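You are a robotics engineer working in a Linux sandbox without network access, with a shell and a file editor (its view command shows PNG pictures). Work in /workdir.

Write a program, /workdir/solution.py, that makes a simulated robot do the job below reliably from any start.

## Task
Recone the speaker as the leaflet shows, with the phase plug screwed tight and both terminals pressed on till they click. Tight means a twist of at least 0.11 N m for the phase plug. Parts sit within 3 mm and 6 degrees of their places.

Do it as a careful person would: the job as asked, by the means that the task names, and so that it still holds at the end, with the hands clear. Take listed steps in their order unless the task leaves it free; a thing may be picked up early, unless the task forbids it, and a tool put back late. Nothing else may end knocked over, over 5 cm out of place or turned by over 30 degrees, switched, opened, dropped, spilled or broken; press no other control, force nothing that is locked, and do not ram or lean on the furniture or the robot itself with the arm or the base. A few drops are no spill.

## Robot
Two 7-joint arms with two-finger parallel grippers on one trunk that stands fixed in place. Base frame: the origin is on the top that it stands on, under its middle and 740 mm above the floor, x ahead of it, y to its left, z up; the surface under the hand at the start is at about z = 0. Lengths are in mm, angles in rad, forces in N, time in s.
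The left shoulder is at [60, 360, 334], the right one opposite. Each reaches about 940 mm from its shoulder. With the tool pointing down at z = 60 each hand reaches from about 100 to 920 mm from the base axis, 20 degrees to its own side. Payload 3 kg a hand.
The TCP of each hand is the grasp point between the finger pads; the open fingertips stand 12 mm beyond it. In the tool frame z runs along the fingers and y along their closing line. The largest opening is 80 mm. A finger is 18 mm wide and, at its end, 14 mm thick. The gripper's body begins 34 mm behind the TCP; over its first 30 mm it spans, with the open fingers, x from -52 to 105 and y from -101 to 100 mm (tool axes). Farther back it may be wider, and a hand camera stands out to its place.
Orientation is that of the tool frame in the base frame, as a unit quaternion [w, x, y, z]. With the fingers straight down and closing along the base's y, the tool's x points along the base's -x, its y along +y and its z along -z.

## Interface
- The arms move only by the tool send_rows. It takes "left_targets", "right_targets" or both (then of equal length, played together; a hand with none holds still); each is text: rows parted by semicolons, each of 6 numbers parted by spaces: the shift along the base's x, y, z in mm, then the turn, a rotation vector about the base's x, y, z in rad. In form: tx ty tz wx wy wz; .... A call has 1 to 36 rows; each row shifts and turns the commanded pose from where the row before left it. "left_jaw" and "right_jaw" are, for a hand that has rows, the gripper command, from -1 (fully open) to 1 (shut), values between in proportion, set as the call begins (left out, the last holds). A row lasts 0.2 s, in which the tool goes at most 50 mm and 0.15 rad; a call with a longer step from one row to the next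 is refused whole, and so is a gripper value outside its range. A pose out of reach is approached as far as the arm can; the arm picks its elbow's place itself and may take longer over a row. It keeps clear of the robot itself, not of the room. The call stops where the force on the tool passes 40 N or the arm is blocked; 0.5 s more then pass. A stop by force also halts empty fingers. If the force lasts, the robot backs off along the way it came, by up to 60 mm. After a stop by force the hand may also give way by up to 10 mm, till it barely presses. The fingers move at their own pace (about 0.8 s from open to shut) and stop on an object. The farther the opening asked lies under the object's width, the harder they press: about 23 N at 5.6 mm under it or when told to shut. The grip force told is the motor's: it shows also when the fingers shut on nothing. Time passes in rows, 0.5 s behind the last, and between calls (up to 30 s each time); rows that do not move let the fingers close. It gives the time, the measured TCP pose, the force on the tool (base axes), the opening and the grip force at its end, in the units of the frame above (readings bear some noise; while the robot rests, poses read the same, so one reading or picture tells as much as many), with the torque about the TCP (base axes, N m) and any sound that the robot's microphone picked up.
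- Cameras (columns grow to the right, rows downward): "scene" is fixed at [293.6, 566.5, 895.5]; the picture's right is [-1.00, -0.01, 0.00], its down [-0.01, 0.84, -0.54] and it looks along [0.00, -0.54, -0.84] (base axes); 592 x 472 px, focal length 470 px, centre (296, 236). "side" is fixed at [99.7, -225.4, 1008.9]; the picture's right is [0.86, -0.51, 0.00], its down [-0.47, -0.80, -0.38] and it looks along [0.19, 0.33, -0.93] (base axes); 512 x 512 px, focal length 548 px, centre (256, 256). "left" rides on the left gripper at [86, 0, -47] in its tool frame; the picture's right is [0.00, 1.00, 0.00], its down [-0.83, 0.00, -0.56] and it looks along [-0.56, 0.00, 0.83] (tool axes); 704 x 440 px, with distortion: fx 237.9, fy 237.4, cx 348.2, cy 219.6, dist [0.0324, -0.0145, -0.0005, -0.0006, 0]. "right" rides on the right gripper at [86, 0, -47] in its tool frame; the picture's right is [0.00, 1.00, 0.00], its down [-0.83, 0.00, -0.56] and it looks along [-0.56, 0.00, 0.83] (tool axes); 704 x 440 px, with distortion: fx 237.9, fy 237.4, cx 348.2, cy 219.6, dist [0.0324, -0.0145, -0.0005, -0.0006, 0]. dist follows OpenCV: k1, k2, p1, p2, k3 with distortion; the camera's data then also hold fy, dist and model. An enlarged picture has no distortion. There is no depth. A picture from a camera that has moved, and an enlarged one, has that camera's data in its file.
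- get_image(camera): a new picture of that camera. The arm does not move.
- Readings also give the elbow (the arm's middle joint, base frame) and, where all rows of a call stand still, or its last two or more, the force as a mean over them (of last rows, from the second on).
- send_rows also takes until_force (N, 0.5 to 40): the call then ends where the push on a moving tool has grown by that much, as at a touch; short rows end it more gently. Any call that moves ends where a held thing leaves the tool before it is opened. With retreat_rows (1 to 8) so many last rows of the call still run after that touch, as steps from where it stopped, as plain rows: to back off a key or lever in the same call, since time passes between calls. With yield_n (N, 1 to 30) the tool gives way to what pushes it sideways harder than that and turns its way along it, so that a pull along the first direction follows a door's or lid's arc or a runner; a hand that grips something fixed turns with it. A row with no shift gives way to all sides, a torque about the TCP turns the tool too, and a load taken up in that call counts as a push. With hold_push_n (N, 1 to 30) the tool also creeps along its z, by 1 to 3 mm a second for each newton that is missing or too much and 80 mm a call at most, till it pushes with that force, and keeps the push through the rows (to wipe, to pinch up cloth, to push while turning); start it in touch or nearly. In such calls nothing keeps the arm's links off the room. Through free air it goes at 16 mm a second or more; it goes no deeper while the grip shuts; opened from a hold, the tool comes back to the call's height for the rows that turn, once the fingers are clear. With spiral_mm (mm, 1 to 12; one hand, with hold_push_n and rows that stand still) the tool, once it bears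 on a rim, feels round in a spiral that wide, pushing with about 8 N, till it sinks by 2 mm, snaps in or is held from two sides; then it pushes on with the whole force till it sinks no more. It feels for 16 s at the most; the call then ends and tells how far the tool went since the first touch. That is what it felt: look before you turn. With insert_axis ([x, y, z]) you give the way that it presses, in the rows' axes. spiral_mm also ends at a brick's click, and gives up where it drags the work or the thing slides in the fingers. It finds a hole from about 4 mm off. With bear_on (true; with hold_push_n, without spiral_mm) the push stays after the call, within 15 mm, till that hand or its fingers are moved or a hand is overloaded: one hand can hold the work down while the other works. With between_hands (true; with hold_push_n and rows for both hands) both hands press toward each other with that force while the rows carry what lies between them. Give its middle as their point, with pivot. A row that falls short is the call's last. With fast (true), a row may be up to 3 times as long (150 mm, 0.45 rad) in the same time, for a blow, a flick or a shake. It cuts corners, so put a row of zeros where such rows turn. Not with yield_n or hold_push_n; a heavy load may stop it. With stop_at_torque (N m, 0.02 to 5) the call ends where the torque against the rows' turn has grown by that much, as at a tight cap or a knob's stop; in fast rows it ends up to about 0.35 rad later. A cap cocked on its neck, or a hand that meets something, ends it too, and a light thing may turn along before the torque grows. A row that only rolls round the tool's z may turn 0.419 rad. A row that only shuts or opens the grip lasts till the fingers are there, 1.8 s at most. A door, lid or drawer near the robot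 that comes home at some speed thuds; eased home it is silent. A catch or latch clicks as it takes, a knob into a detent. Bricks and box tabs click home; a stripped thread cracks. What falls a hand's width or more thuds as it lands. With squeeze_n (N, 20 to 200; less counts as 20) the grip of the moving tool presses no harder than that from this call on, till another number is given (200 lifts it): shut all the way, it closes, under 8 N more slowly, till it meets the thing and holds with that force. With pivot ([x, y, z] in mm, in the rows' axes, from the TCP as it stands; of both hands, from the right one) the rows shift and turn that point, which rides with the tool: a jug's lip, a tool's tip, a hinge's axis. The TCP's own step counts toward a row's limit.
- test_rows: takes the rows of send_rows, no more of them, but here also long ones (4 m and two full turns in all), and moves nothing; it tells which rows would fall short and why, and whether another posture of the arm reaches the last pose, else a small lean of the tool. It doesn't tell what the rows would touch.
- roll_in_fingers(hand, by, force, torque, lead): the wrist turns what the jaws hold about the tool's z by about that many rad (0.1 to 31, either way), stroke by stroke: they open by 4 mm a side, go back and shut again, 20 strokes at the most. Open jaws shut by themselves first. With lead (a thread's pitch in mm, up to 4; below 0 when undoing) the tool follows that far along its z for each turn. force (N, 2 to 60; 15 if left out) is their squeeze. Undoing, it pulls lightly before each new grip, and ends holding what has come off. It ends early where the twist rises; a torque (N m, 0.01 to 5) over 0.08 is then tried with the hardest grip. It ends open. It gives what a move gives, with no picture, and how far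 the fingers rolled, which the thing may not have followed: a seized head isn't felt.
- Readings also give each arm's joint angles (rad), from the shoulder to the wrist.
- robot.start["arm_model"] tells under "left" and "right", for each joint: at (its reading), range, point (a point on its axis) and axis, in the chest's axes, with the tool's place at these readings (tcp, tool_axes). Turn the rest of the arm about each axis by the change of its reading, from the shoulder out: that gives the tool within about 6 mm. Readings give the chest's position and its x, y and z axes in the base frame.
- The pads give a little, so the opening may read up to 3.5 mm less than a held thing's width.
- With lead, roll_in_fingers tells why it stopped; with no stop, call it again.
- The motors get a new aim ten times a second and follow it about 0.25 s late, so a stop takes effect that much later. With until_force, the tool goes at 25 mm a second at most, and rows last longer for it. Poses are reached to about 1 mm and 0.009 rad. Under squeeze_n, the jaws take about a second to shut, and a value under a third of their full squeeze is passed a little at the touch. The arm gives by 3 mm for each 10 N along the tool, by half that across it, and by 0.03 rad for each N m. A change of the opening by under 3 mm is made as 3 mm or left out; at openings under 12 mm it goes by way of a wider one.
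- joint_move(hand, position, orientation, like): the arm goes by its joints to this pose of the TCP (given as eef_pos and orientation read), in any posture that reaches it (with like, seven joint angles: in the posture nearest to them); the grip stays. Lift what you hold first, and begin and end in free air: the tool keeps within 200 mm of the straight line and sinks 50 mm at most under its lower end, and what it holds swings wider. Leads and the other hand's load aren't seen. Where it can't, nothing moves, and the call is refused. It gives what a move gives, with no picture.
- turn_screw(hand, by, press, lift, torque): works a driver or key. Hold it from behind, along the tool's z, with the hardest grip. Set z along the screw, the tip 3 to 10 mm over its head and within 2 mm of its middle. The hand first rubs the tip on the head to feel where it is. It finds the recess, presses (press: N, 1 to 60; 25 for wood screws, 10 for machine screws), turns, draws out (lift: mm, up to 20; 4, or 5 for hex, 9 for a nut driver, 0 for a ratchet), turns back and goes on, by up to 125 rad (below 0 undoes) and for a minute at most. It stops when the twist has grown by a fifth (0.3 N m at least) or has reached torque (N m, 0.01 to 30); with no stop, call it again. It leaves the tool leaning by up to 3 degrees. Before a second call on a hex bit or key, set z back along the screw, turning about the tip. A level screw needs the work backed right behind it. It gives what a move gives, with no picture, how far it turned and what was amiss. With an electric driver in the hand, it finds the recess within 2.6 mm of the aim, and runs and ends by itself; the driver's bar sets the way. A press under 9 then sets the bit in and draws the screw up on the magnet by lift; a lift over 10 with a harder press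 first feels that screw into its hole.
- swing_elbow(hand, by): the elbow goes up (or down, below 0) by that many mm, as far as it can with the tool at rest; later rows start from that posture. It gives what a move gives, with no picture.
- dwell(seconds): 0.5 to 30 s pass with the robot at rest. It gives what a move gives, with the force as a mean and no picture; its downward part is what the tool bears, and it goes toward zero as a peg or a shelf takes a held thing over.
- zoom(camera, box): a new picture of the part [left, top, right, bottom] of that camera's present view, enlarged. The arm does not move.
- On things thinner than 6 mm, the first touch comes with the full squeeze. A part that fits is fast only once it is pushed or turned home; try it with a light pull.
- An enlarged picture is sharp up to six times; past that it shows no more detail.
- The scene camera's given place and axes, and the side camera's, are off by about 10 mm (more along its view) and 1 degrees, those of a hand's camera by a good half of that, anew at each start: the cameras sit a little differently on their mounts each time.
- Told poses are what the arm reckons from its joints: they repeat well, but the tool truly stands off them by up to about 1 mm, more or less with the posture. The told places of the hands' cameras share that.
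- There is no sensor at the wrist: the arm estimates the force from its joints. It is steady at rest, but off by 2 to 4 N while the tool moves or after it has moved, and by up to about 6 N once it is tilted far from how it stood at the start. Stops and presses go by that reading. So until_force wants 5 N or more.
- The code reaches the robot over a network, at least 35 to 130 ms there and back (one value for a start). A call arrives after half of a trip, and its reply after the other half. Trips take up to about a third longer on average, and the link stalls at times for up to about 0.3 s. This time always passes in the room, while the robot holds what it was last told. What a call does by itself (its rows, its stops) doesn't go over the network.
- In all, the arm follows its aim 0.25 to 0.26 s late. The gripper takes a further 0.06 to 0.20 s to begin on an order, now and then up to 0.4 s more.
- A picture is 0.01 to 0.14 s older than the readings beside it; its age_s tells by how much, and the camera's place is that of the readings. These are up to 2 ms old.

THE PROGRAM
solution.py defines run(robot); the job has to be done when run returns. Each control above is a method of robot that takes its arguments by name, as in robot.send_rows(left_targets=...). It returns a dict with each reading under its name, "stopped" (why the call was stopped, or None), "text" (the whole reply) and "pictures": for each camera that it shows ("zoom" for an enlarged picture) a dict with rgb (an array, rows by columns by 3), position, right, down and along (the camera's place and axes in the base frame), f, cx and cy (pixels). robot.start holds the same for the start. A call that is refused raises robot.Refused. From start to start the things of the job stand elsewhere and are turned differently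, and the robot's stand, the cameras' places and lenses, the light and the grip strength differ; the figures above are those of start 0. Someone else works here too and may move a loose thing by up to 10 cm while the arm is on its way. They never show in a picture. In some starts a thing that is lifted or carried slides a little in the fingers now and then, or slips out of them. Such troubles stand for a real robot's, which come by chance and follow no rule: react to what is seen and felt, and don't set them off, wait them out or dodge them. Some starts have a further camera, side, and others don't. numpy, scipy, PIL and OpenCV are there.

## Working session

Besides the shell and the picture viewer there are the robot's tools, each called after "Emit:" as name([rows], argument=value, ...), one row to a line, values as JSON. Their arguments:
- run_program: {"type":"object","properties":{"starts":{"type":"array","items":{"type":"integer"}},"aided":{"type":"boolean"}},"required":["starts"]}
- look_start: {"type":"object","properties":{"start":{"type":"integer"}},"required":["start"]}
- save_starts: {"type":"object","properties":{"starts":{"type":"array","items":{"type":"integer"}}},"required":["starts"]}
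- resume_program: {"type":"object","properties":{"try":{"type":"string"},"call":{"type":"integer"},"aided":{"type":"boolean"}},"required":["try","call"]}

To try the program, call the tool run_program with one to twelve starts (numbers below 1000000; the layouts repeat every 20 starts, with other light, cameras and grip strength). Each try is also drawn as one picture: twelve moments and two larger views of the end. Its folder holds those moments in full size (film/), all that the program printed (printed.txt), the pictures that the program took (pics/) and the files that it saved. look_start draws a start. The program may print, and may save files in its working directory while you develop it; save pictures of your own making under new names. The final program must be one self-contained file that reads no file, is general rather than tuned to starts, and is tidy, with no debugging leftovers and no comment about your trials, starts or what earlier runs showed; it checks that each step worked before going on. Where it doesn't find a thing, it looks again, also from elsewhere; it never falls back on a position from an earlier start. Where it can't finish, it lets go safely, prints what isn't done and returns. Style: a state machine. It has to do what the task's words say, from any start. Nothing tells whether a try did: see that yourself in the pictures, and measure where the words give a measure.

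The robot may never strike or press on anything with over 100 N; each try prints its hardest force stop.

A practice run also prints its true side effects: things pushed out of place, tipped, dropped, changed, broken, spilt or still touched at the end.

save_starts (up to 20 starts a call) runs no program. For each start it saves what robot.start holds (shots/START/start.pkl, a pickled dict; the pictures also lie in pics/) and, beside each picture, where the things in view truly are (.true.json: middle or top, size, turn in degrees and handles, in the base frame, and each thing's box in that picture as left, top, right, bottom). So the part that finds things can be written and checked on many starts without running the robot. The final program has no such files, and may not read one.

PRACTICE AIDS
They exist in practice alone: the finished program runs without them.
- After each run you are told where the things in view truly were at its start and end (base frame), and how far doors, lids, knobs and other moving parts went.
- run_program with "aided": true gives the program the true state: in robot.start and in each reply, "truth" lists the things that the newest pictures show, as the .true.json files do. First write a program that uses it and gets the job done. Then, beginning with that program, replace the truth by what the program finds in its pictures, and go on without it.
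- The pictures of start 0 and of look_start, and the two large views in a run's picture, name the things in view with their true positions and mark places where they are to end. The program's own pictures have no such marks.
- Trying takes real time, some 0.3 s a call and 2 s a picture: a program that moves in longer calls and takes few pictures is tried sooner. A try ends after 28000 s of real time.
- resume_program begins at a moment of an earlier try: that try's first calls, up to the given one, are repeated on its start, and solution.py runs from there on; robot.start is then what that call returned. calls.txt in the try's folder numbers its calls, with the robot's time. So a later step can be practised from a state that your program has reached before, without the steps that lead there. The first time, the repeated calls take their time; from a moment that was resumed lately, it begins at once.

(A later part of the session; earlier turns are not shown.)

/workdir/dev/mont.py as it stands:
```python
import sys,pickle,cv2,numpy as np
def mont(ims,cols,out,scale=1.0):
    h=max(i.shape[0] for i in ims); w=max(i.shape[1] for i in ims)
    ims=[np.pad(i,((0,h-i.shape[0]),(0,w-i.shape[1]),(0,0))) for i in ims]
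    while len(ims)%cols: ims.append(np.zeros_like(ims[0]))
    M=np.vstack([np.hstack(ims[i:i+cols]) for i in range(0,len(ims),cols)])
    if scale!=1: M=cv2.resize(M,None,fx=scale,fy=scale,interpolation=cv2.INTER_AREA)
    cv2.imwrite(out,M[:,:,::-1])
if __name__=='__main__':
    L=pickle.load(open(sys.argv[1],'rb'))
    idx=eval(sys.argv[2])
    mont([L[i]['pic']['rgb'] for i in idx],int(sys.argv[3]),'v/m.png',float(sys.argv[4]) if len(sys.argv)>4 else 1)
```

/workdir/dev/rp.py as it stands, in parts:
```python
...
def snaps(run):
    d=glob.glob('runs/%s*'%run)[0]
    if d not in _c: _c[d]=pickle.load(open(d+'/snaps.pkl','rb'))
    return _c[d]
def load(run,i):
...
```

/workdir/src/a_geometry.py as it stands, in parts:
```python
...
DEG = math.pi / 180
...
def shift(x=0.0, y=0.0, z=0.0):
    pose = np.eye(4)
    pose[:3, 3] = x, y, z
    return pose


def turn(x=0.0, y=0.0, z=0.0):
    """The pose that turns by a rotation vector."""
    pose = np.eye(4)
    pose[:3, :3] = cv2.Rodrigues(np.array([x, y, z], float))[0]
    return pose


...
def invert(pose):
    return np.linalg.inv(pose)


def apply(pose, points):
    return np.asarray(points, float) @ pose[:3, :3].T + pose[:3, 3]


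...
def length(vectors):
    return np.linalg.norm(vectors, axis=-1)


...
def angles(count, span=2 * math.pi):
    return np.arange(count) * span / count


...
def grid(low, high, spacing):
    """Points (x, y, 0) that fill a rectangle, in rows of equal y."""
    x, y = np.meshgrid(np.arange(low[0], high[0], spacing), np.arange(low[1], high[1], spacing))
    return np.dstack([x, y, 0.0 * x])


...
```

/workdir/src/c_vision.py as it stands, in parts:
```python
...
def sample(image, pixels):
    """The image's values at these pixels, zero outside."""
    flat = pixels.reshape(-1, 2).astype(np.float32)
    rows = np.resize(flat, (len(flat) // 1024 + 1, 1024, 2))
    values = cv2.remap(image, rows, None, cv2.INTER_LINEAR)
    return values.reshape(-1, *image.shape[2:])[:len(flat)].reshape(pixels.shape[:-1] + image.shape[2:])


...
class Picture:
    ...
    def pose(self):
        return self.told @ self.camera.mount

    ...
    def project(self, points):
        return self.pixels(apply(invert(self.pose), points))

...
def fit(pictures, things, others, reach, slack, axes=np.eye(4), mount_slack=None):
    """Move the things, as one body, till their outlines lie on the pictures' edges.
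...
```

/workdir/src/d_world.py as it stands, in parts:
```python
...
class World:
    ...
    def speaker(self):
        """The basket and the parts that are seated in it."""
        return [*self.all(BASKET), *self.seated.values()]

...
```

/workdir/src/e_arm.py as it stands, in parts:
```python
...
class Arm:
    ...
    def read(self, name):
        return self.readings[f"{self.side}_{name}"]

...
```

```bash
cd /workdir && awk '/INSPECT.*phase plug/{exit} /^ALIGN|^INSERT|^CHECK/{f=1} /^INSPECT|^PICK/{f=0} f' runs/021_start6/dev.log | sed 's/stopped in row.*was asked.*/touch/; s/stopped in row.*bears again.*/sank/' | cut -c1-140 | awk '/^ALIGN/{n++} n<=2 || n==5 || n==6 || n==8'; grep calibrated runs/021*/dev.log | cut -c1-170
```

```text
ALIGN t=114 cpu=16 voice coil 
    pic 17 r (356.7 66.2 121.8 h55 t-0)
  hold True op 31.8 [ 0.3 -1.2 21.9] lean 0.1 voice c[357.4  65.4  99.9] z[  0   0 100] q0.72 err[ 1.4  0.4 -0.1] tilt0
  speaker True [358.3  64.8  -0.1] yaw -0.38 q0.72
    pic 18 r (358.0 65.0 115.6 h55 t-0)
  hold True op 31.8 [ 0.6 -1.  22.1] lean 0.1 voice c[358.3  64.   93.5] z[  0   0 100] q0.69 err[0.4 0.  0.5] tilt0
  speaker True [358.   64.9  -0.2] yaw -0.38 q0.71
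    pic 19 r (357.8 65.9 109.9 h55 t0)
  hold True op 31.8 [-0.2 -1.4 21.9] lean 0.4 voice c[358.7  65.4  87.9] z[  1   0 100] q0.68 err[ 1.7  0.4 -0.1] tilt1
  speaker True [358.5  65.    0.1] yaw -0.38 q0.70
    pic 20 r (357.6 65.9 110.5 h55 t-1)
  hold True op 31.8 [ 0.1 -0.7 21.9] lean 0.5 voice c[358.2  65.7  88.6] z[ -1  -1 100] q0.72 err[1.2 0.7 0.6] tilt1
  speaker True [358.3  65.3  -0. ] yaw -0.38 q0.70
INSERT t=121 cpu=17 voice coil 
    ! send_rows (358.5 65.7 94.6 h55 t0) F [-0.9, -1.1, 3.4] op 31.8 touch
  left 55.8 F [-0.1, 0.1, -1.7] False
ALIGN t=125 cpu=17 voice coil 
    pic 21 r (358.3 66.1 114.7 h55 t0)
  hold True op 31.8 [ 0.3 -1.1 21.9] lean 0.4 voice c[358.7  65.4  92.8] z[  1   0 100] q0.71 err[0.8 0.4 0.8] tilt1
  speaker True [358.2  64.9   0.1] yaw -0.38 q0.71
    pic 22 r (357.9 65.9 115.6 h55 t-1)
  hold True op 31.8 [-0.1 -1.  21.8] lean 0.4 voice c[358.8  65.7  93.8] z[ -1   0 100] q0.72 err[ 0.8 -0.3 -0.2] tilt1
  speaker True [358.2  65.    0.1] yaw -0.38 q0.73
    pic 23 r (357.5 65.1 110.0 h55 t0)
  hold True op 31.8 [ 0.1 -1.  21.8] lean 0.4 voice c[357.9  64.6  88.2] z[  1   0 100] q0.72 err[ 0.9 -0.4  0.2] tilt1
  speaker True [358.   65.2  -0.1] yaw -0.38 q0.69
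    pic 24 r (357.7 65.9 110.1 h55 t-1)
  hold True op 31.8 [ 0.2 -1.  21.9] lean 0.5 voice c[358.4  65.4  88.2] z[ -1  -1 100] q0.70 err[ 1.4 -0.6  0.2] tilt1
  speaker True [358.4  65.1  -0.1] yaw -0.38 q0.70
INSERT t=132 cpu=18 voice coil 
    ! send_rows (358.3 65.5 94.3 h55 t0) F [0.1, -0.2, 1.2] op 31.8 touch
    ! send_rows (355.8 64.4 59.2 h54 t0) F [-0.2, -11.7, 7.9] op 31.8 None ['the right tool went since the first touch: [-2.2, -1.4, 0.1]']
  left 0.3 F [-0.2, -11.7, 7.9] False
CHECK t=154 cpu=18 voice coil 
    pic 25 r (354.4 67.6 102.1 h54 t0)
  speaker True [357.2  62.7   0.1] yaw -0.38 q0.61
  sits True [-0.3  0.3 -0. ] voice c[356.9  63.   37.1] z[  0   0 100] q0.84 err[0.9 0.  0.1] tilt0
ALIGN t=284 cpu=26 gasket 
    pic 52 l (427.8 105.0 118.4 h-59 t-0)
  hold True op 10.4 [-39.4 -10.3  12.5] lean 0.2 gasket[439.5  65.9 106.2] z[  0   0 100] q0.65 err[-0.7  0.6 -0.8] tilt0
  speaker True [355.6  63.3   0.1] yaw 1.16 q0.68
    pic 53 l (425.9 104.0 113.7 h-59 t-1)
  hold True op 10.4 [-39.3 -10.2  12.5] lean 0.4 gasket[437.2  64.8 101.7] z[ -1   0 100] q0.62 err[-1.   0.7 -0.4] tilt1
  speaker True [355.5  63.4   0.1] yaw 1.18 q0.65
    pic 54 l (426.8 104.2 108.4 h-59 t-0)
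  hold True op 10.4 [-39.5 -10.1  12.4] lean 0.1 gasket[438.5  65.1  96.2] z[  0   0 100] q0.64 err[-0.7  0.8  0.2] tilt0
  speaker True [355.7  63.3   0.2] yaw 1.20 q0.66
    pic 55 l (426.5 103.9 108.4 h-59 t-0)
  hold True op 10.4 [-39.7 -10.1  12.3] lean 0.1 gasket[438.3  64.6  96.3] z[  0   0 100] q0.64 err[0.1 0.4 0.3] tilt0
  speaker True [355.6  63.2   0.3] yaw 1.22 q0.65
INSERT t=291 cpu=26 gasket 
    ! send_rows (425.9 104.1 103.7 h-59 t-0) F [-0.1, -0.2, -0.3] op 10.4 touch
  left 12.5 F [-0.1, 1.5, -1.9] False
ALIGN t=294 cpu=26 gasket 
    pic 56 l (425.7 103.9 112.9 h-59 t-0)
  hold True op 10.4 [-39.1 -10.2  12.3] lean 0.2 gasket[437.   65.1 100.8] z[  0   0 100] q0.68 err[-1.2  0.8 -0.2] tilt1
  speaker True [355.5  63.5   0. ] yaw 1.23 q0.66
    pic 57 l (426.6 104.1 113.7 h-59 t-0)
  hold True op 10.4 [-39.1 -10.2  12.3] lean 0.3 gasket[438.   65.2 101.6] z[  0   0 100] q0.67 err[-1.1  1.  -0.3] tilt1
  speaker True [355.5  63.6   0.1] yaw 1.24 q0.66
    pic 58 l (426.0 105.4 108.4 h-59 t-1)
  hold True op 10.4 [-39.1 -10.2  12.3] lean 0.4 gasket[437.5  66.4  96.9] z[  0   1 100] q0.65 err[-0.7  1.2  0.9] tilt1
  speaker True [355.6  63.5  -0.1] yaw 1.26 q0.65
    pic 59 l (426.3 104.6 107.0 h-59 t-0)
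  hold True op 10.4 [-39.1 -10.3  12.3] lean 0.3 gasket[437.6  65.7  94.9] z[  0   0 100] q0.62 err[-0.6  0.5 -0.1] tilt1
  speaker True [355.6  63.4  -0. ] yaw 1.27 q0.64
INSERT t=301 cpu=27 gasket 
    ! send_rows (426.8 103.8 103.9 h-59 t-1) F [-0.3, -1.0, 0.5] op 10.4 touch
    ! send_rows (431.0 105.5 99.4 h-61 t-1) F [-2.6, 2.4, 4.9] op 10.2 None ['the left tool went since the first touch: [4.2, 1.9, -0.2]']
  left -0.5 F [-2.6, 2.4, 4.9] False
CHECK t=320 cpu=27 gasket 
    pic 60 l (431.2 105.3 141.3 h-61 t-1)
  speaker True [358.1  63.5   0.1] yaw 1.29 q0.50
  sits True [-0.8 -0.1 -0.3] gasket[439.5  65.2  87.8] z[  0   0 100] q0.81 err[-0.7  0.2 -0.2] tilt0
ALIGN t=395 cpu=32 gasket 
    pic 76 l (357.3 -20.5 119.5 h-178 t0)
  hold True op 10.4 [-0.1  0.4 12.5] lean 0.2 gasket[357.3 -20.9 107. ] z[  0   0 100] q0.70 err[0.1 0.3 0. ] tilt1
  speaker True [359.   62.   -0.3] yaw 1.10 q0.55
    pic 77 l (360.4 -19.9 113.6 h-179 t0)
  hold True op 10.4 [-0.3  0.7 12.4] lean 0.3 gasket[360.2 -20.5 101.2] z[  0   0 100] q0.74 err[ 0.1 -0.3  0.2] tilt1
  speaker True [358.9  61.9   0.1] yaw 1.07 q0.55
    pic 78 l (361.3 -19.5 108.8 h-178 t-0)
  hold True op 10.4 [-0.8  1.  12.4] lean 0.3 gasket[360.5 -20.4  96.4] z[  0   0 100] q0.71 err[-0.7 -0.2 -0.6] tilt1
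  speaker True [358.3  61.5   0.3] yaw 0.89 q0.54
    pic 79 l (360.3 -20.3 108.8 h-179 t0)
  hold True op 10.4 [-0.6  0.5 12.3] lean 0.3 gasket[359.8 -20.6  96.5] z[  0   0 100] q0.75 err[-0.4 -0.4 -0.5] tilt0
  speaker True [358.7  61.8   0.3] yaw 1.09 q0.55
INSERT t=402 cpu=33 gasket 
    ! send_rows (361.5 -20.0 103.6 h-179 t0) F [-1.2, 1.3, 0.3] op 10.2 touch
  left 13.5 F [-2.0, -0.1, -1.5] False
runs/021_start15/dev.log:  calibrated right True [ -0.3   1.7   2.4   4.3  -9.7 -13.2] basket[306.3  15.2  42.8] z[  0   0 100] q0.65 err[-0.2  0.  -0.3] tilt0
runs/021_start15/dev.log:  calibrated left True [ 4.7 -1.9 12.1 11.5 -4.  17.7] basket[307.2  15.1  42.7] z[  0   0 100] q0.66 err[ 0.7  0.3 -0.3] tilt0
runs/021_start6/dev.log:  calibrated right True [  1.   -1.    2.1  12.9   1.3 -18.3] basket[357.7  65.2  42.8] z[  0   0 100] q0.59 err[ 1.2 -0.1 -0.2] tilt0
runs/021_start6/dev.log:  calibrated left True [ 3.7  1.4 -4.3  2.8 -1.6  6. ] basket[356.6  65.3  42.8] z[  0   0 100] q0.65 err[ 0.1  0.4 -0.2] tilt0
```

```bash
cd /workdir && python3 - <<'EOF'
exec(open('dev/rp.py').read().split("if __name__")[0])
print([(i,s['state'][:3]) for i,s in enumerate(snaps('020')[:90]) if s['state'] in('align','check')])
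EOF
python3 dev/rp.py 020 "[2,34,49,52]" 2 1
```

```text
[(17, 'ali'), (18, 'ali'), (19, 'ali'), (20, 'ali'), (21, 'che'), (27, 'ali'), (28, 'ali'), (29, 'ali'), (30, 'ali'), (31, 'che'), (38, 'ali'), (39, 'ali'), (40, 'ali'), (41, 'ali'), (42, 'che'), (48, 'ali'), (49, 'ali'), (50, 'ali'), (51, 'ali'), (52, 'che'), (58, 'ali'), (59, 'ali'), (60, 'ali'), (61, 'ali'), (62, 'che'), (69, 'ali'), (70, 'ali'), (71, 'ali'), (72, 'ali'), (73, 'che'), (79, 'ali'), (80, 'ali'), (81, 'ali'), (82, 'ali'), (83, 'che')]
```

View /workdir/v/m.png

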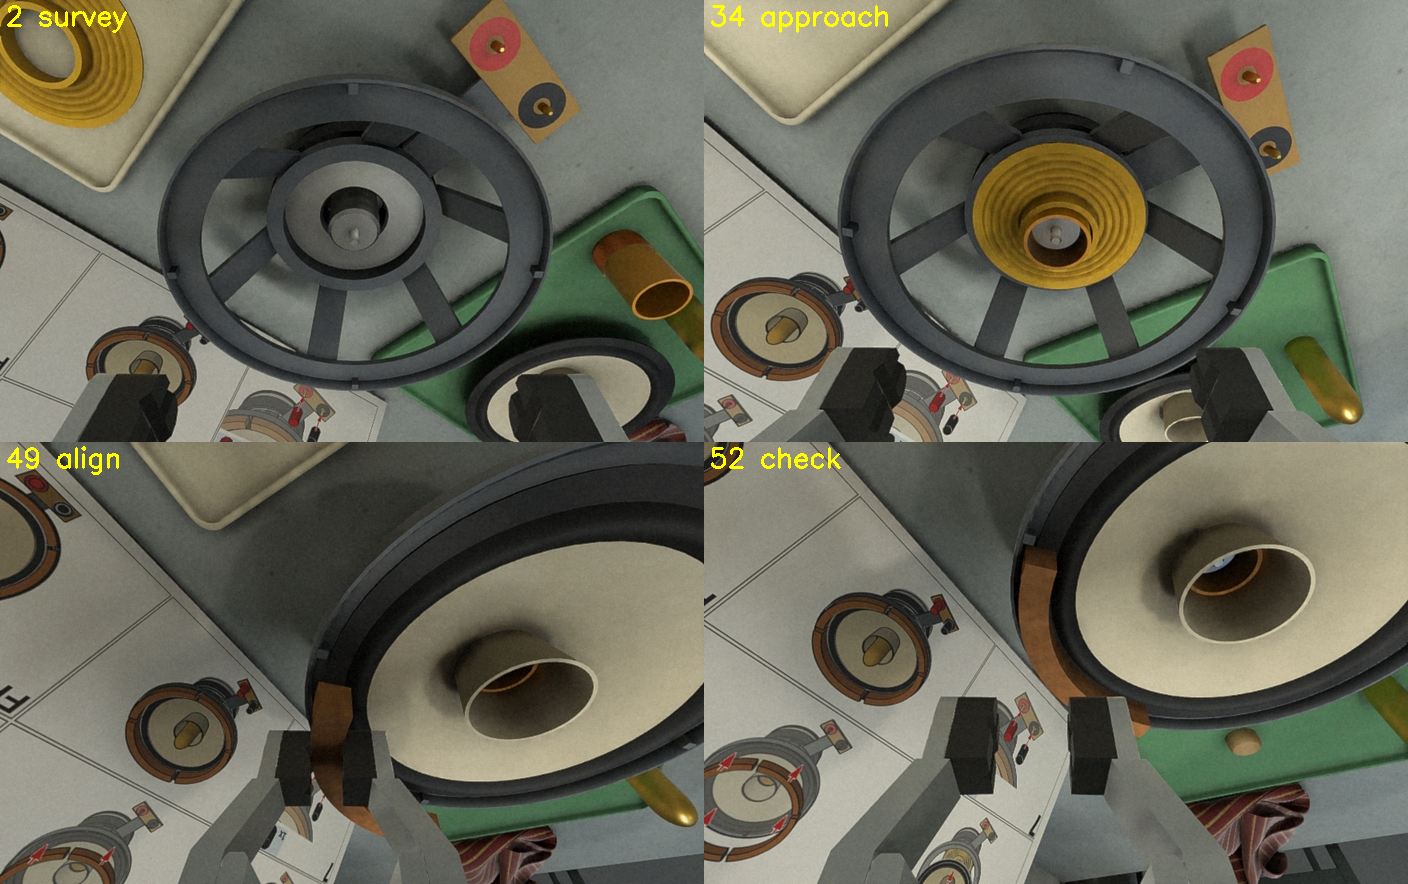

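```bash
cd /workdir && cat > dev/t14.py <<'EOF'
exec(open('dev/rp.py').read().split("if __name__")[0])
ims=[]
mount=snaps('020')[12]['mount']
def rect(pic,P,lo,hi,k):
    g=grid(lo,hi,1/k); im=sample(pic.rgb,pic.project(apply(P,g.reshape(-1,3)).reshape(g.shape)))
    im=(255*np.clip(im/160,0,1)**.8).astype(np.uint8)
    return im
for i in (1,2,34,49,59,70):
    pic,w,part,s=load('020',i)
    if i<6: pic.camera.mount=mount
    B=w.speaker[0]
    fit([pic],w.speaker,[],4,[3,3,.5,0,0,.01])
    a=min(angles(4)+45*DEG,key=lambda a:length(apply(B.pose@turn(z=a),(87,0,85))-pic.eye))
    im=rect(pic,B.pose@turn(z=a)@shift(z=85.5),(78,-8),(94,8),22)
    for x in range(80,94,2): cv2.line(im,((x-78)*22,0),((x-78)*22,12),(255,255,0))
    for y in range(-6,8,2): cv2.line(im,(0,(y+8)*22),(12,(y+8)*22),(255,255,0))
    print(i,apply(invert(B.pose@turn(z=a)),pic.eye))
    ims.append(im)
for i in (1,4):
    pic,w,part,s=load('020',i); pic.camera.mount=mount; B=w.speaker[0]; fit([pic],w.speaker,[],4,[3,3,.5,0,0,.01])
    ims.append(rect(pic,B.pose@shift(z=77.2),(-88,-88),(88,88),2))
mont(ims,4,'v/m.png',1)
EOF
python3 dev/t14.py
```

```text
1 [ 40.08  38.11 263.3 ]
2 [127.84  -0.07 232.2 ]
34 [ 98.9   24.86 201.78]
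49 [100.96 -58.54 158.57]
59 [115.7   -3.55 160.4 ]
70 [122.56   1.37 164.04]
```

View /workdir/v/m.png

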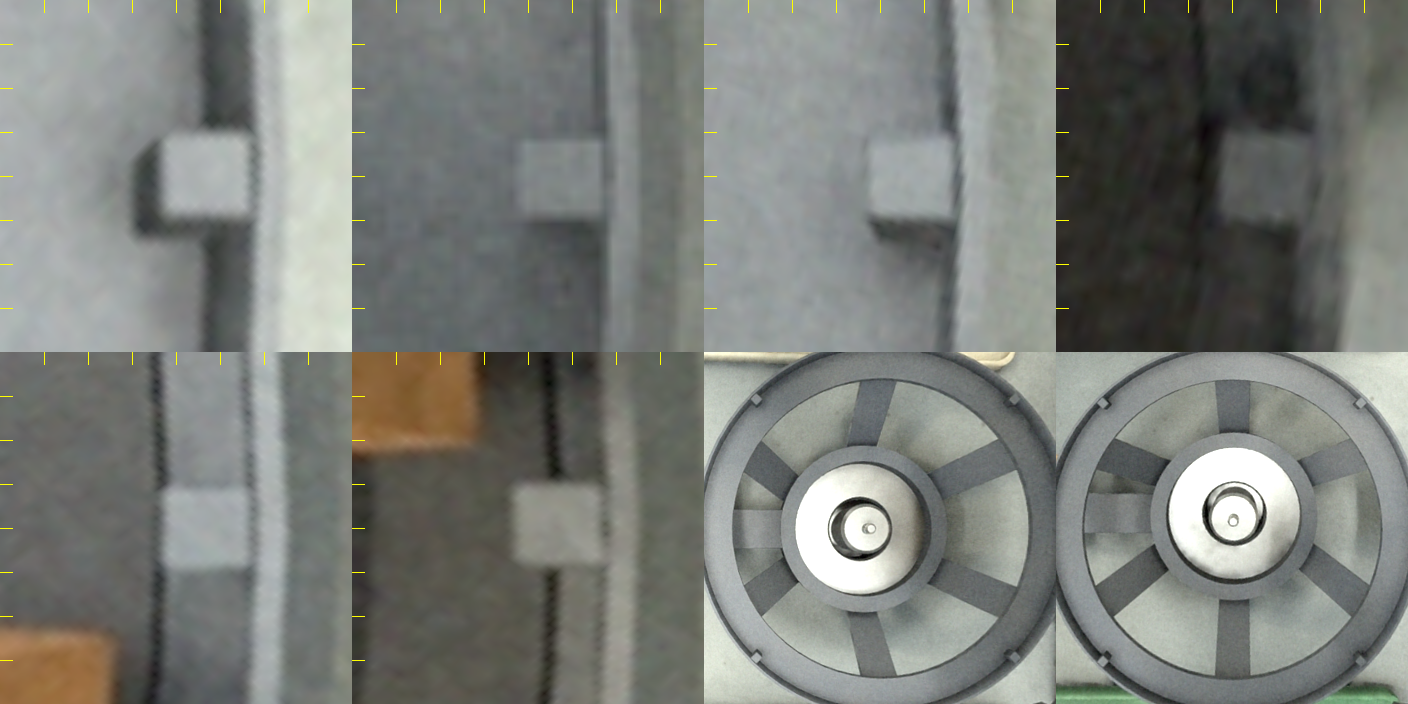

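```bash
cd /workdir && wc -l src/* && cat src/g_job.py
```

```text
  207 src/a_geometry.py
  176 src/b_models.py
  258 src/c_vision.py
  162 src/d_world.py
  181 src/e_arm.py
  235 src/f_plan.py
  337 src/g_job.py
 1556 total


# ---------------------------------------------------------------------------------------------
# The job, as a state machine. Each state does one thing, checks it, and returns the next state.
# ---------------------------------------------------------------------------------------------

PARKS = {"right": shift(535, -355, 345) @ pointing(), "left": shift(540, 435, 345) @ pointing()}
OVERVIEWS = {"right": [(330, -110), (300, 40), (400, -200)], "left": [(340, 200), (300, 20), (420, 300)]}
CALIBRATION_VIEWS = [(0, 75), (45, 56), (-45, 56), (100, 80), (-100, 80), (150, 62), (-150, 62)]
LOOKOUTS = [(330, -200), (170, -120), (330, 280), (190, 120), (500, -260), (300, -380), (500, 380), (470, 60)]
HOVER = 45
MOST_ROUNDS = 14
PLUG_TWIST, PLUG_LEAD = 0.2, 1.25
MOST_PRESS = 30


class Job:
    def __init__(self, robot):
        self.readings = dict(robot.start)
        self.arms = [Arm(robot, side, self.readings, park) for side, park in PARKS.items()]
        self.world = World()
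        self.seats, self.tries, self.rounds, self.reviews = [], Counter(), 0, 0
        self.part = self.take = self.origin = self.seat = self.spin = None
        self.catches, self.fastened = 0, False

    @property
    def arm(self):
        return self.take.arm

    @property
    def seat_pose(self):
        """The tool's pose when the held part is in its seat."""
        return self.world.place(self.seat) @ turn(z=self.spin) @ self.take.hold

    # Actions that several states share

    def planner(self, *without):
        return Planner(self.arms, self.world, *without)

    def travel(self, arm, goal, beyond=None, loaded=False):
        """Take the arm to the goal, with the other one parked, if it can also go on to `beyond` from there."""
        for other in self.arms:
            if other is not arm and goal is not arm.park:
                self.park(other)
        load = apply(invert(self.take.hold), self.part.model.sparse) if loaded else np.empty((0, 3))
        for legs in self.planner(*[self.part] * loaded).routes(arm, goal, load):
            if arm.can_follow([*legs, [goal if beyond is None else beyond]]):
                return all(arm.move(*leg) for leg in legs if length(difference(arm.aim, leg[-1])) > 1e-3)
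        return False

    def park(self, arm):
        if not arm.parked:
            if not self.travel(arm, arm.park):
                arm.rise(max(0, TRAVEL_HEIGHTS[-1] - arm.pose[2, 3]))
            arm.unwind()

    def go_to_see(self, thing, arms=None, distance=190):
        """Bring a camera to where it sees the thing well, and return its arm."""
        for arm, pose in itertools.islice(self.planner().views(thing, arms or self.arms, distance), 12):
            arm.grip(80)
            if self.travel(arm, pose):
                return arm
        return None

    def sight_speaker(self, arms=None):
        """Look at the whole speaker and correct its pose; return the picture if it is seen."""
        for distance in (200, 290):
            basket = self.world.speaker[0]
            arm = self.go_to_see(basket, arms, distance)
            if arm:
                picture = arm.look(basket.middle, 1.2 * distance)
                if self.world.follow_speaker(picture) or self.world.follow_speaker(arm.look()):
                    return picture
        return None

    def calibrate(self, arm):
        """Learn how the arm's camera truly sits, from views of the basket."""
        basket, pictures = self.world.speaker[0], []
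        basket.pose = raised(basket.pose, -basket.pose[2, 3])
        for heading, elevation in CALIBRATION_VIEWS:
            pose = self.planner().view(arm, basket.middle, heading * DEG, elevation * DEG, 230)
            if pose is not None and len(pictures) < 5 and self.travel(arm, pose):
                pictures.append(arm.look(basket.middle, 250))
                fit(pictures, [basket], [], 12, [10, 10, 0, 0, 0, 0.1], mount_slack=[8] * 3 + [0.015] * 3)
        arm.camera.calibrated = len(pictures) >= 3 and SEEN_WELL < fit(
            pictures, [basket], [], 3, [3, 3, 0, 0, 0, 0.02], mount_slack=[3] * 3 + [0.01] * 3)
        return arm.camera.calibrated

    def sees_part(self):
        """Look at the loose part from where the hand is, and correct its pose."""
        part = self.part
        found = refined(self.arm.look(part.middle, 2 * part.model.reach + 30), part, self.world.others(part), 4)
        if found.quality > SEEN_WELL:
            part.become(found)
        return found.quality > SEEN_WELL

    def grips_part(self):
        return abs(self.arm.read("opening") - self.take.width) < 3.5

    def measure_hold(self, picture=None):
        """Find how the part lies in the fingers, and tell whether it is still there."""
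        part, arm = self.part, self.arm
        part.pose = arm.pose @ invert(self.take.hold)
        if not self.grips_part():
            return False
        picture = picture or arm.look(part.middle, 2 * part.model.reach + 30)
        part.become(fitted_in_hand(picture, part, self.world.others(part), arm.pose))
        self.take.hold = invert(part.pose) @ arm.pose
        return True

    def let_go(self):
        self.arm.grip(self.take.release)
        self.arm.rise(HOVER, pace=10, until_force=10)

    # States

    def survey(self):
        """Find the basket, calibrate both cameras on it, and find everything else."""
        world, pictures = self.world, []
        for arm in self.arms:
            arm.move(shift(min(arm.pose[0, 3], arm.park[0, 3]), arm.pose[1, 3], arm.park[2, 3]) @ pointing())
        for arm in self.arms:
            for spot in OVERVIEWS[arm.side]:
                if not arm.camera.calibrated and self.travel(arm, shift(*spot, 270) @ pointing(0, 30 * DEG)):
                    arm.camera.mount = np.eye(4)
                    pictures.append(arm.look())
                    world.complete(pictures[-1], [BASKET, LEAFLET])
                    if world.speaker and not self.calibrate(arm):
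                        world.things.remove(world.speaker[0])
            if not arm.camera.calibrated:
                return self.give_up
        world.things = [*FIXTURES, *world.speaker]
        for picture in pictures:
            world.update(picture, [LEAFLET])
            world.update(picture, TRAYS)
        world.add_cloth(pictures[-1])
        for picture in pictures:
            world.update(picture, [*PARTS, PEG])
        return self.choose

    def choose(self):
        """Choose a part for the first step that is not done."""
        empty = ([seat for seat in step if seat not in self.world.seated] for step in STEPS)
        self.seats, self.take = next(filter(None, empty), []), None
        if not self.seats:
            return self.review
        self.rounds += 1
        if self.rounds > MOST_ROUNDS:
            return self.give_up
        parts = [part for seat in self.seats for part in self.world.loose(seat.model)]
        if not parts:
            return self.search
        self.part = min(parts, key=lambda part: self.tries[part])
        self.tries[self.part] += 1
        return self.inspect

    def search(self):
        """Look for a missing part, first where the last one was and then all over the bench."""
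        spots = LOOKOUTS if self.part is None else [self.part.middle[:2], *LOOKOUTS]
        for spot in spots:
            arm = self.go_to_see(Thing(PEG, shift(*spot)), distance=(290, 215)[self.rounds % 2])
            if arm:
                picture = arm.look()
                self.world.complete(picture, [LEAFLET, *TRAYS])
                self.world.update(picture, PARTS)
                if any(self.world.loose(seat.model) for seat in self.seats):
                    return self.choose
        self.rounds += MOST_ROUNDS // 3
        return self.choose

    def inspect(self):
        """See the part and its neighbours from near by."""
        part, arm = self.part, self.go_to_see(self.part)
        if arm:
            self.world.update(arm.look(), [*PARTS, PEG])
            if self.world.pin_down(arm.look(part.middle, 2 * part.model.reach + 40), part):
                return self.approach
        self.world.things.remove(part)
        return self.choose

    def approach(self):
        """Bring an open hand over the part. The cone will hide the basket, so that hand looks at the basket first."""
        part, sighted = self.part, None
        for take in itertools.islice(self.planner(part).takes(part, self.seats), 30):
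            if part.model is CONE and take.arm is not sighted:
                sighted = take.arm
                self.sight_speaker([take.arm])
            take.arm.grip(take.opening)
            grasp = part.pose @ take.hold
            if self.travel(take.arm, raised(grasp, HOVER), grasp):
                self.take = take
                return self.pick
        return self.choose

    def pick(self):
        """Go down over the part, shut the fingers on it and lift it."""
        arm, take, part = self.arm, self.take, self.part
        before = part.middle
        if not self.sees_part() or length(part.middle - before) > 6:
            return self.choose
        if arm.move(part.pose @ take.hold, pace=5, until_force=8) and self.sees_part():
            self.origin = part.pose
            arm.settle(part.pose @ take.hold)
            arm.grip(0)
            if self.grips_part() and arm.rise(8, pace=2, until_force=10) and arm.rise(HOVER, pace=15):
                if self.measure_hold():
                    return self.carry if take.purpose == SEAT else self.set_down
        return self.release

    def set_down(self):
        """Set the held part down on a free place, or back where it was."""
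        arm, take, part = self.arm, self.take, self.part
        poses = [self.origin @ take.hold]
        if take.purpose != SEAT:
            poses = itertools.chain(itertools.islice(self.planner(part).set_downs(take, self.origin[:3, 3]), 12), poses)
        for pose in poses:
            arrived = self.travel(arm, raised(pose, 30), pose, loaded=True)
            if not self.measure_hold():
                break
            if arrived:
                self.tries[part] = 0
                break
        if self.grips_part():
            arm.rise(self.world.floor(part.middle) - part.points[:, 2].min() - 2, pace=3, until_force=5)
            part.pose = arm.pose @ invert(take.hold)
        return self.release

    def release(self):
        """Open the hand and take it up from a part that is not seated."""
        self.let_go()
        return self.choose

    def carry(self):
        """Bring the held part over a seat."""
        self.catches, self.fastened = 0, False
        for self.seat, self.spin in itertools.islice(self.planner(self.part).seatings(self.take, self.seats), 12):
            if self.travel(self.arm, raised(self.seat_pose, self.seat.entry + 14), self.seat_pose, loaded=True):
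                return self.align
            if not self.grips_part():
                return self.release
        return self.set_down

    def align(self):
        """Line the held part up with its seat, by pictures that show both."""
        arm, part, seat = self.arm, self.part, self.seat
        for height in (8, 3, 3, 3):
            held = Thing(part.model, arm.pose @ invert(self.take.hold))
            picture = arm.look(held.pose[:3, 3], 2 * part.model.reach + 70)
            if not self.measure_hold(picture):
                return self.release
            before = self.seat_pose
            if part.model is not CONE and not self.world.follow_speaker(picture):
                return self.set_down
            if length((self.seat_pose - before)[:3, 3]) > 8:
                return self.carry
            goal = raised(self.seat_pose, seat.entry + height)
            if length((goal - arm.pose)[:2, 3]) < 0.25 and abs(goal - arm.pose)[2, 3] < 1:
                break
            arm.settle(goal)
        return self.insert

    def insert(self):
        """Lower the part till it touches; if that is too soon, it has caught on something."""
        arm, seat = self.arm, self.seat

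        def way_left():
            return arm.pose[2, 3] - self.seat_pose[2, 3] - seat.rest

        arm.rise(-way_left() - 1.5, pace=2, until_force=6)
        if way_left() > 2 and self.catches:
            arm.feel_in()
        if not self.grips_part():
            return self.release
        if way_left() > 2:
            self.catches += 1
            arm.rise(seat.entry + 8 - seat.rest - way_left(), pace=5)
            return self.align if self.catches < 3 else self.set_down
        return {PLUG: self.screw, BLACK: self.press, RED: self.press}.get(seat.model, self.check)

    def screw(self):
        """Turn the plug down its thread till the twist is reached."""
        for _ in range(3):
            reply = self.arm.call("roll_in_fingers", hand=self.arm.side, by=31, force=20, torque=PLUG_TWIST, lead=PLUG_LEAD)
            self.arm.aim = self.arm.pose
            self.fastened = "rose to the torque asked for" in reply["text"]
            if self.fastened or "hold nothing" in reply["text"]:
                break
        return self.check

    def press(self):
        """Press the terminal on, a little at a time, till it clicks."""
        arm = self.arm
        for _ in range(14):
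            self.fastened = "heard: snap" in self.readings["text"]
            if self.fastened or arm.read("force")[2] > MOST_PRESS:
                break
            arm.rise(-1)
        arm.move(raised(arm.aim, (arm.pose - arm.aim)[2, 3]), pace=2)
        return self.check

    def check(self):
        """Let go of the part, and see whether it sits in its place."""
        part, seat, world = self.part, self.seat, self.world
        part.pose = world.place(seat) @ turn(z=self.spin)
        self.let_go()
        picture = self.arm.look(part.middle, 2 * part.model.reach + 70)
        world.follow_speaker(picture)
        if world.sits(picture, part, seat) and (self.fastened or not seat.rest):
            world.seated[seat], self.rounds = part, 0
        return self.choose

    def review(self):
        """See that the gaskets and the terminals are still in their places."""
        self.reviews += 1
        picture = self.sight_speaker()
        for seat, part in list(self.world.seated.items()):
            if picture and seat.model is GASKET and not self.world.sits(picture, part, seat):
                del self.world.seated[seat]
        if len(self.world.seated) == sum(map(len, STEPS)):
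            return self.finish
        return self.choose if self.reviews < 3 else self.give_up

    def give_up(self):
        undone = [seat.model.name for step in STEPS for seat in step if seat not in self.world.seated]
        print("Not done:", ", ".join(undone))
        return self.finish

    def finish(self):
        for arm in self.arms:
            self.park(arm)


def run(robot):
    job = Job(robot)
    state = job.survey
    while state:
        state = state()
```

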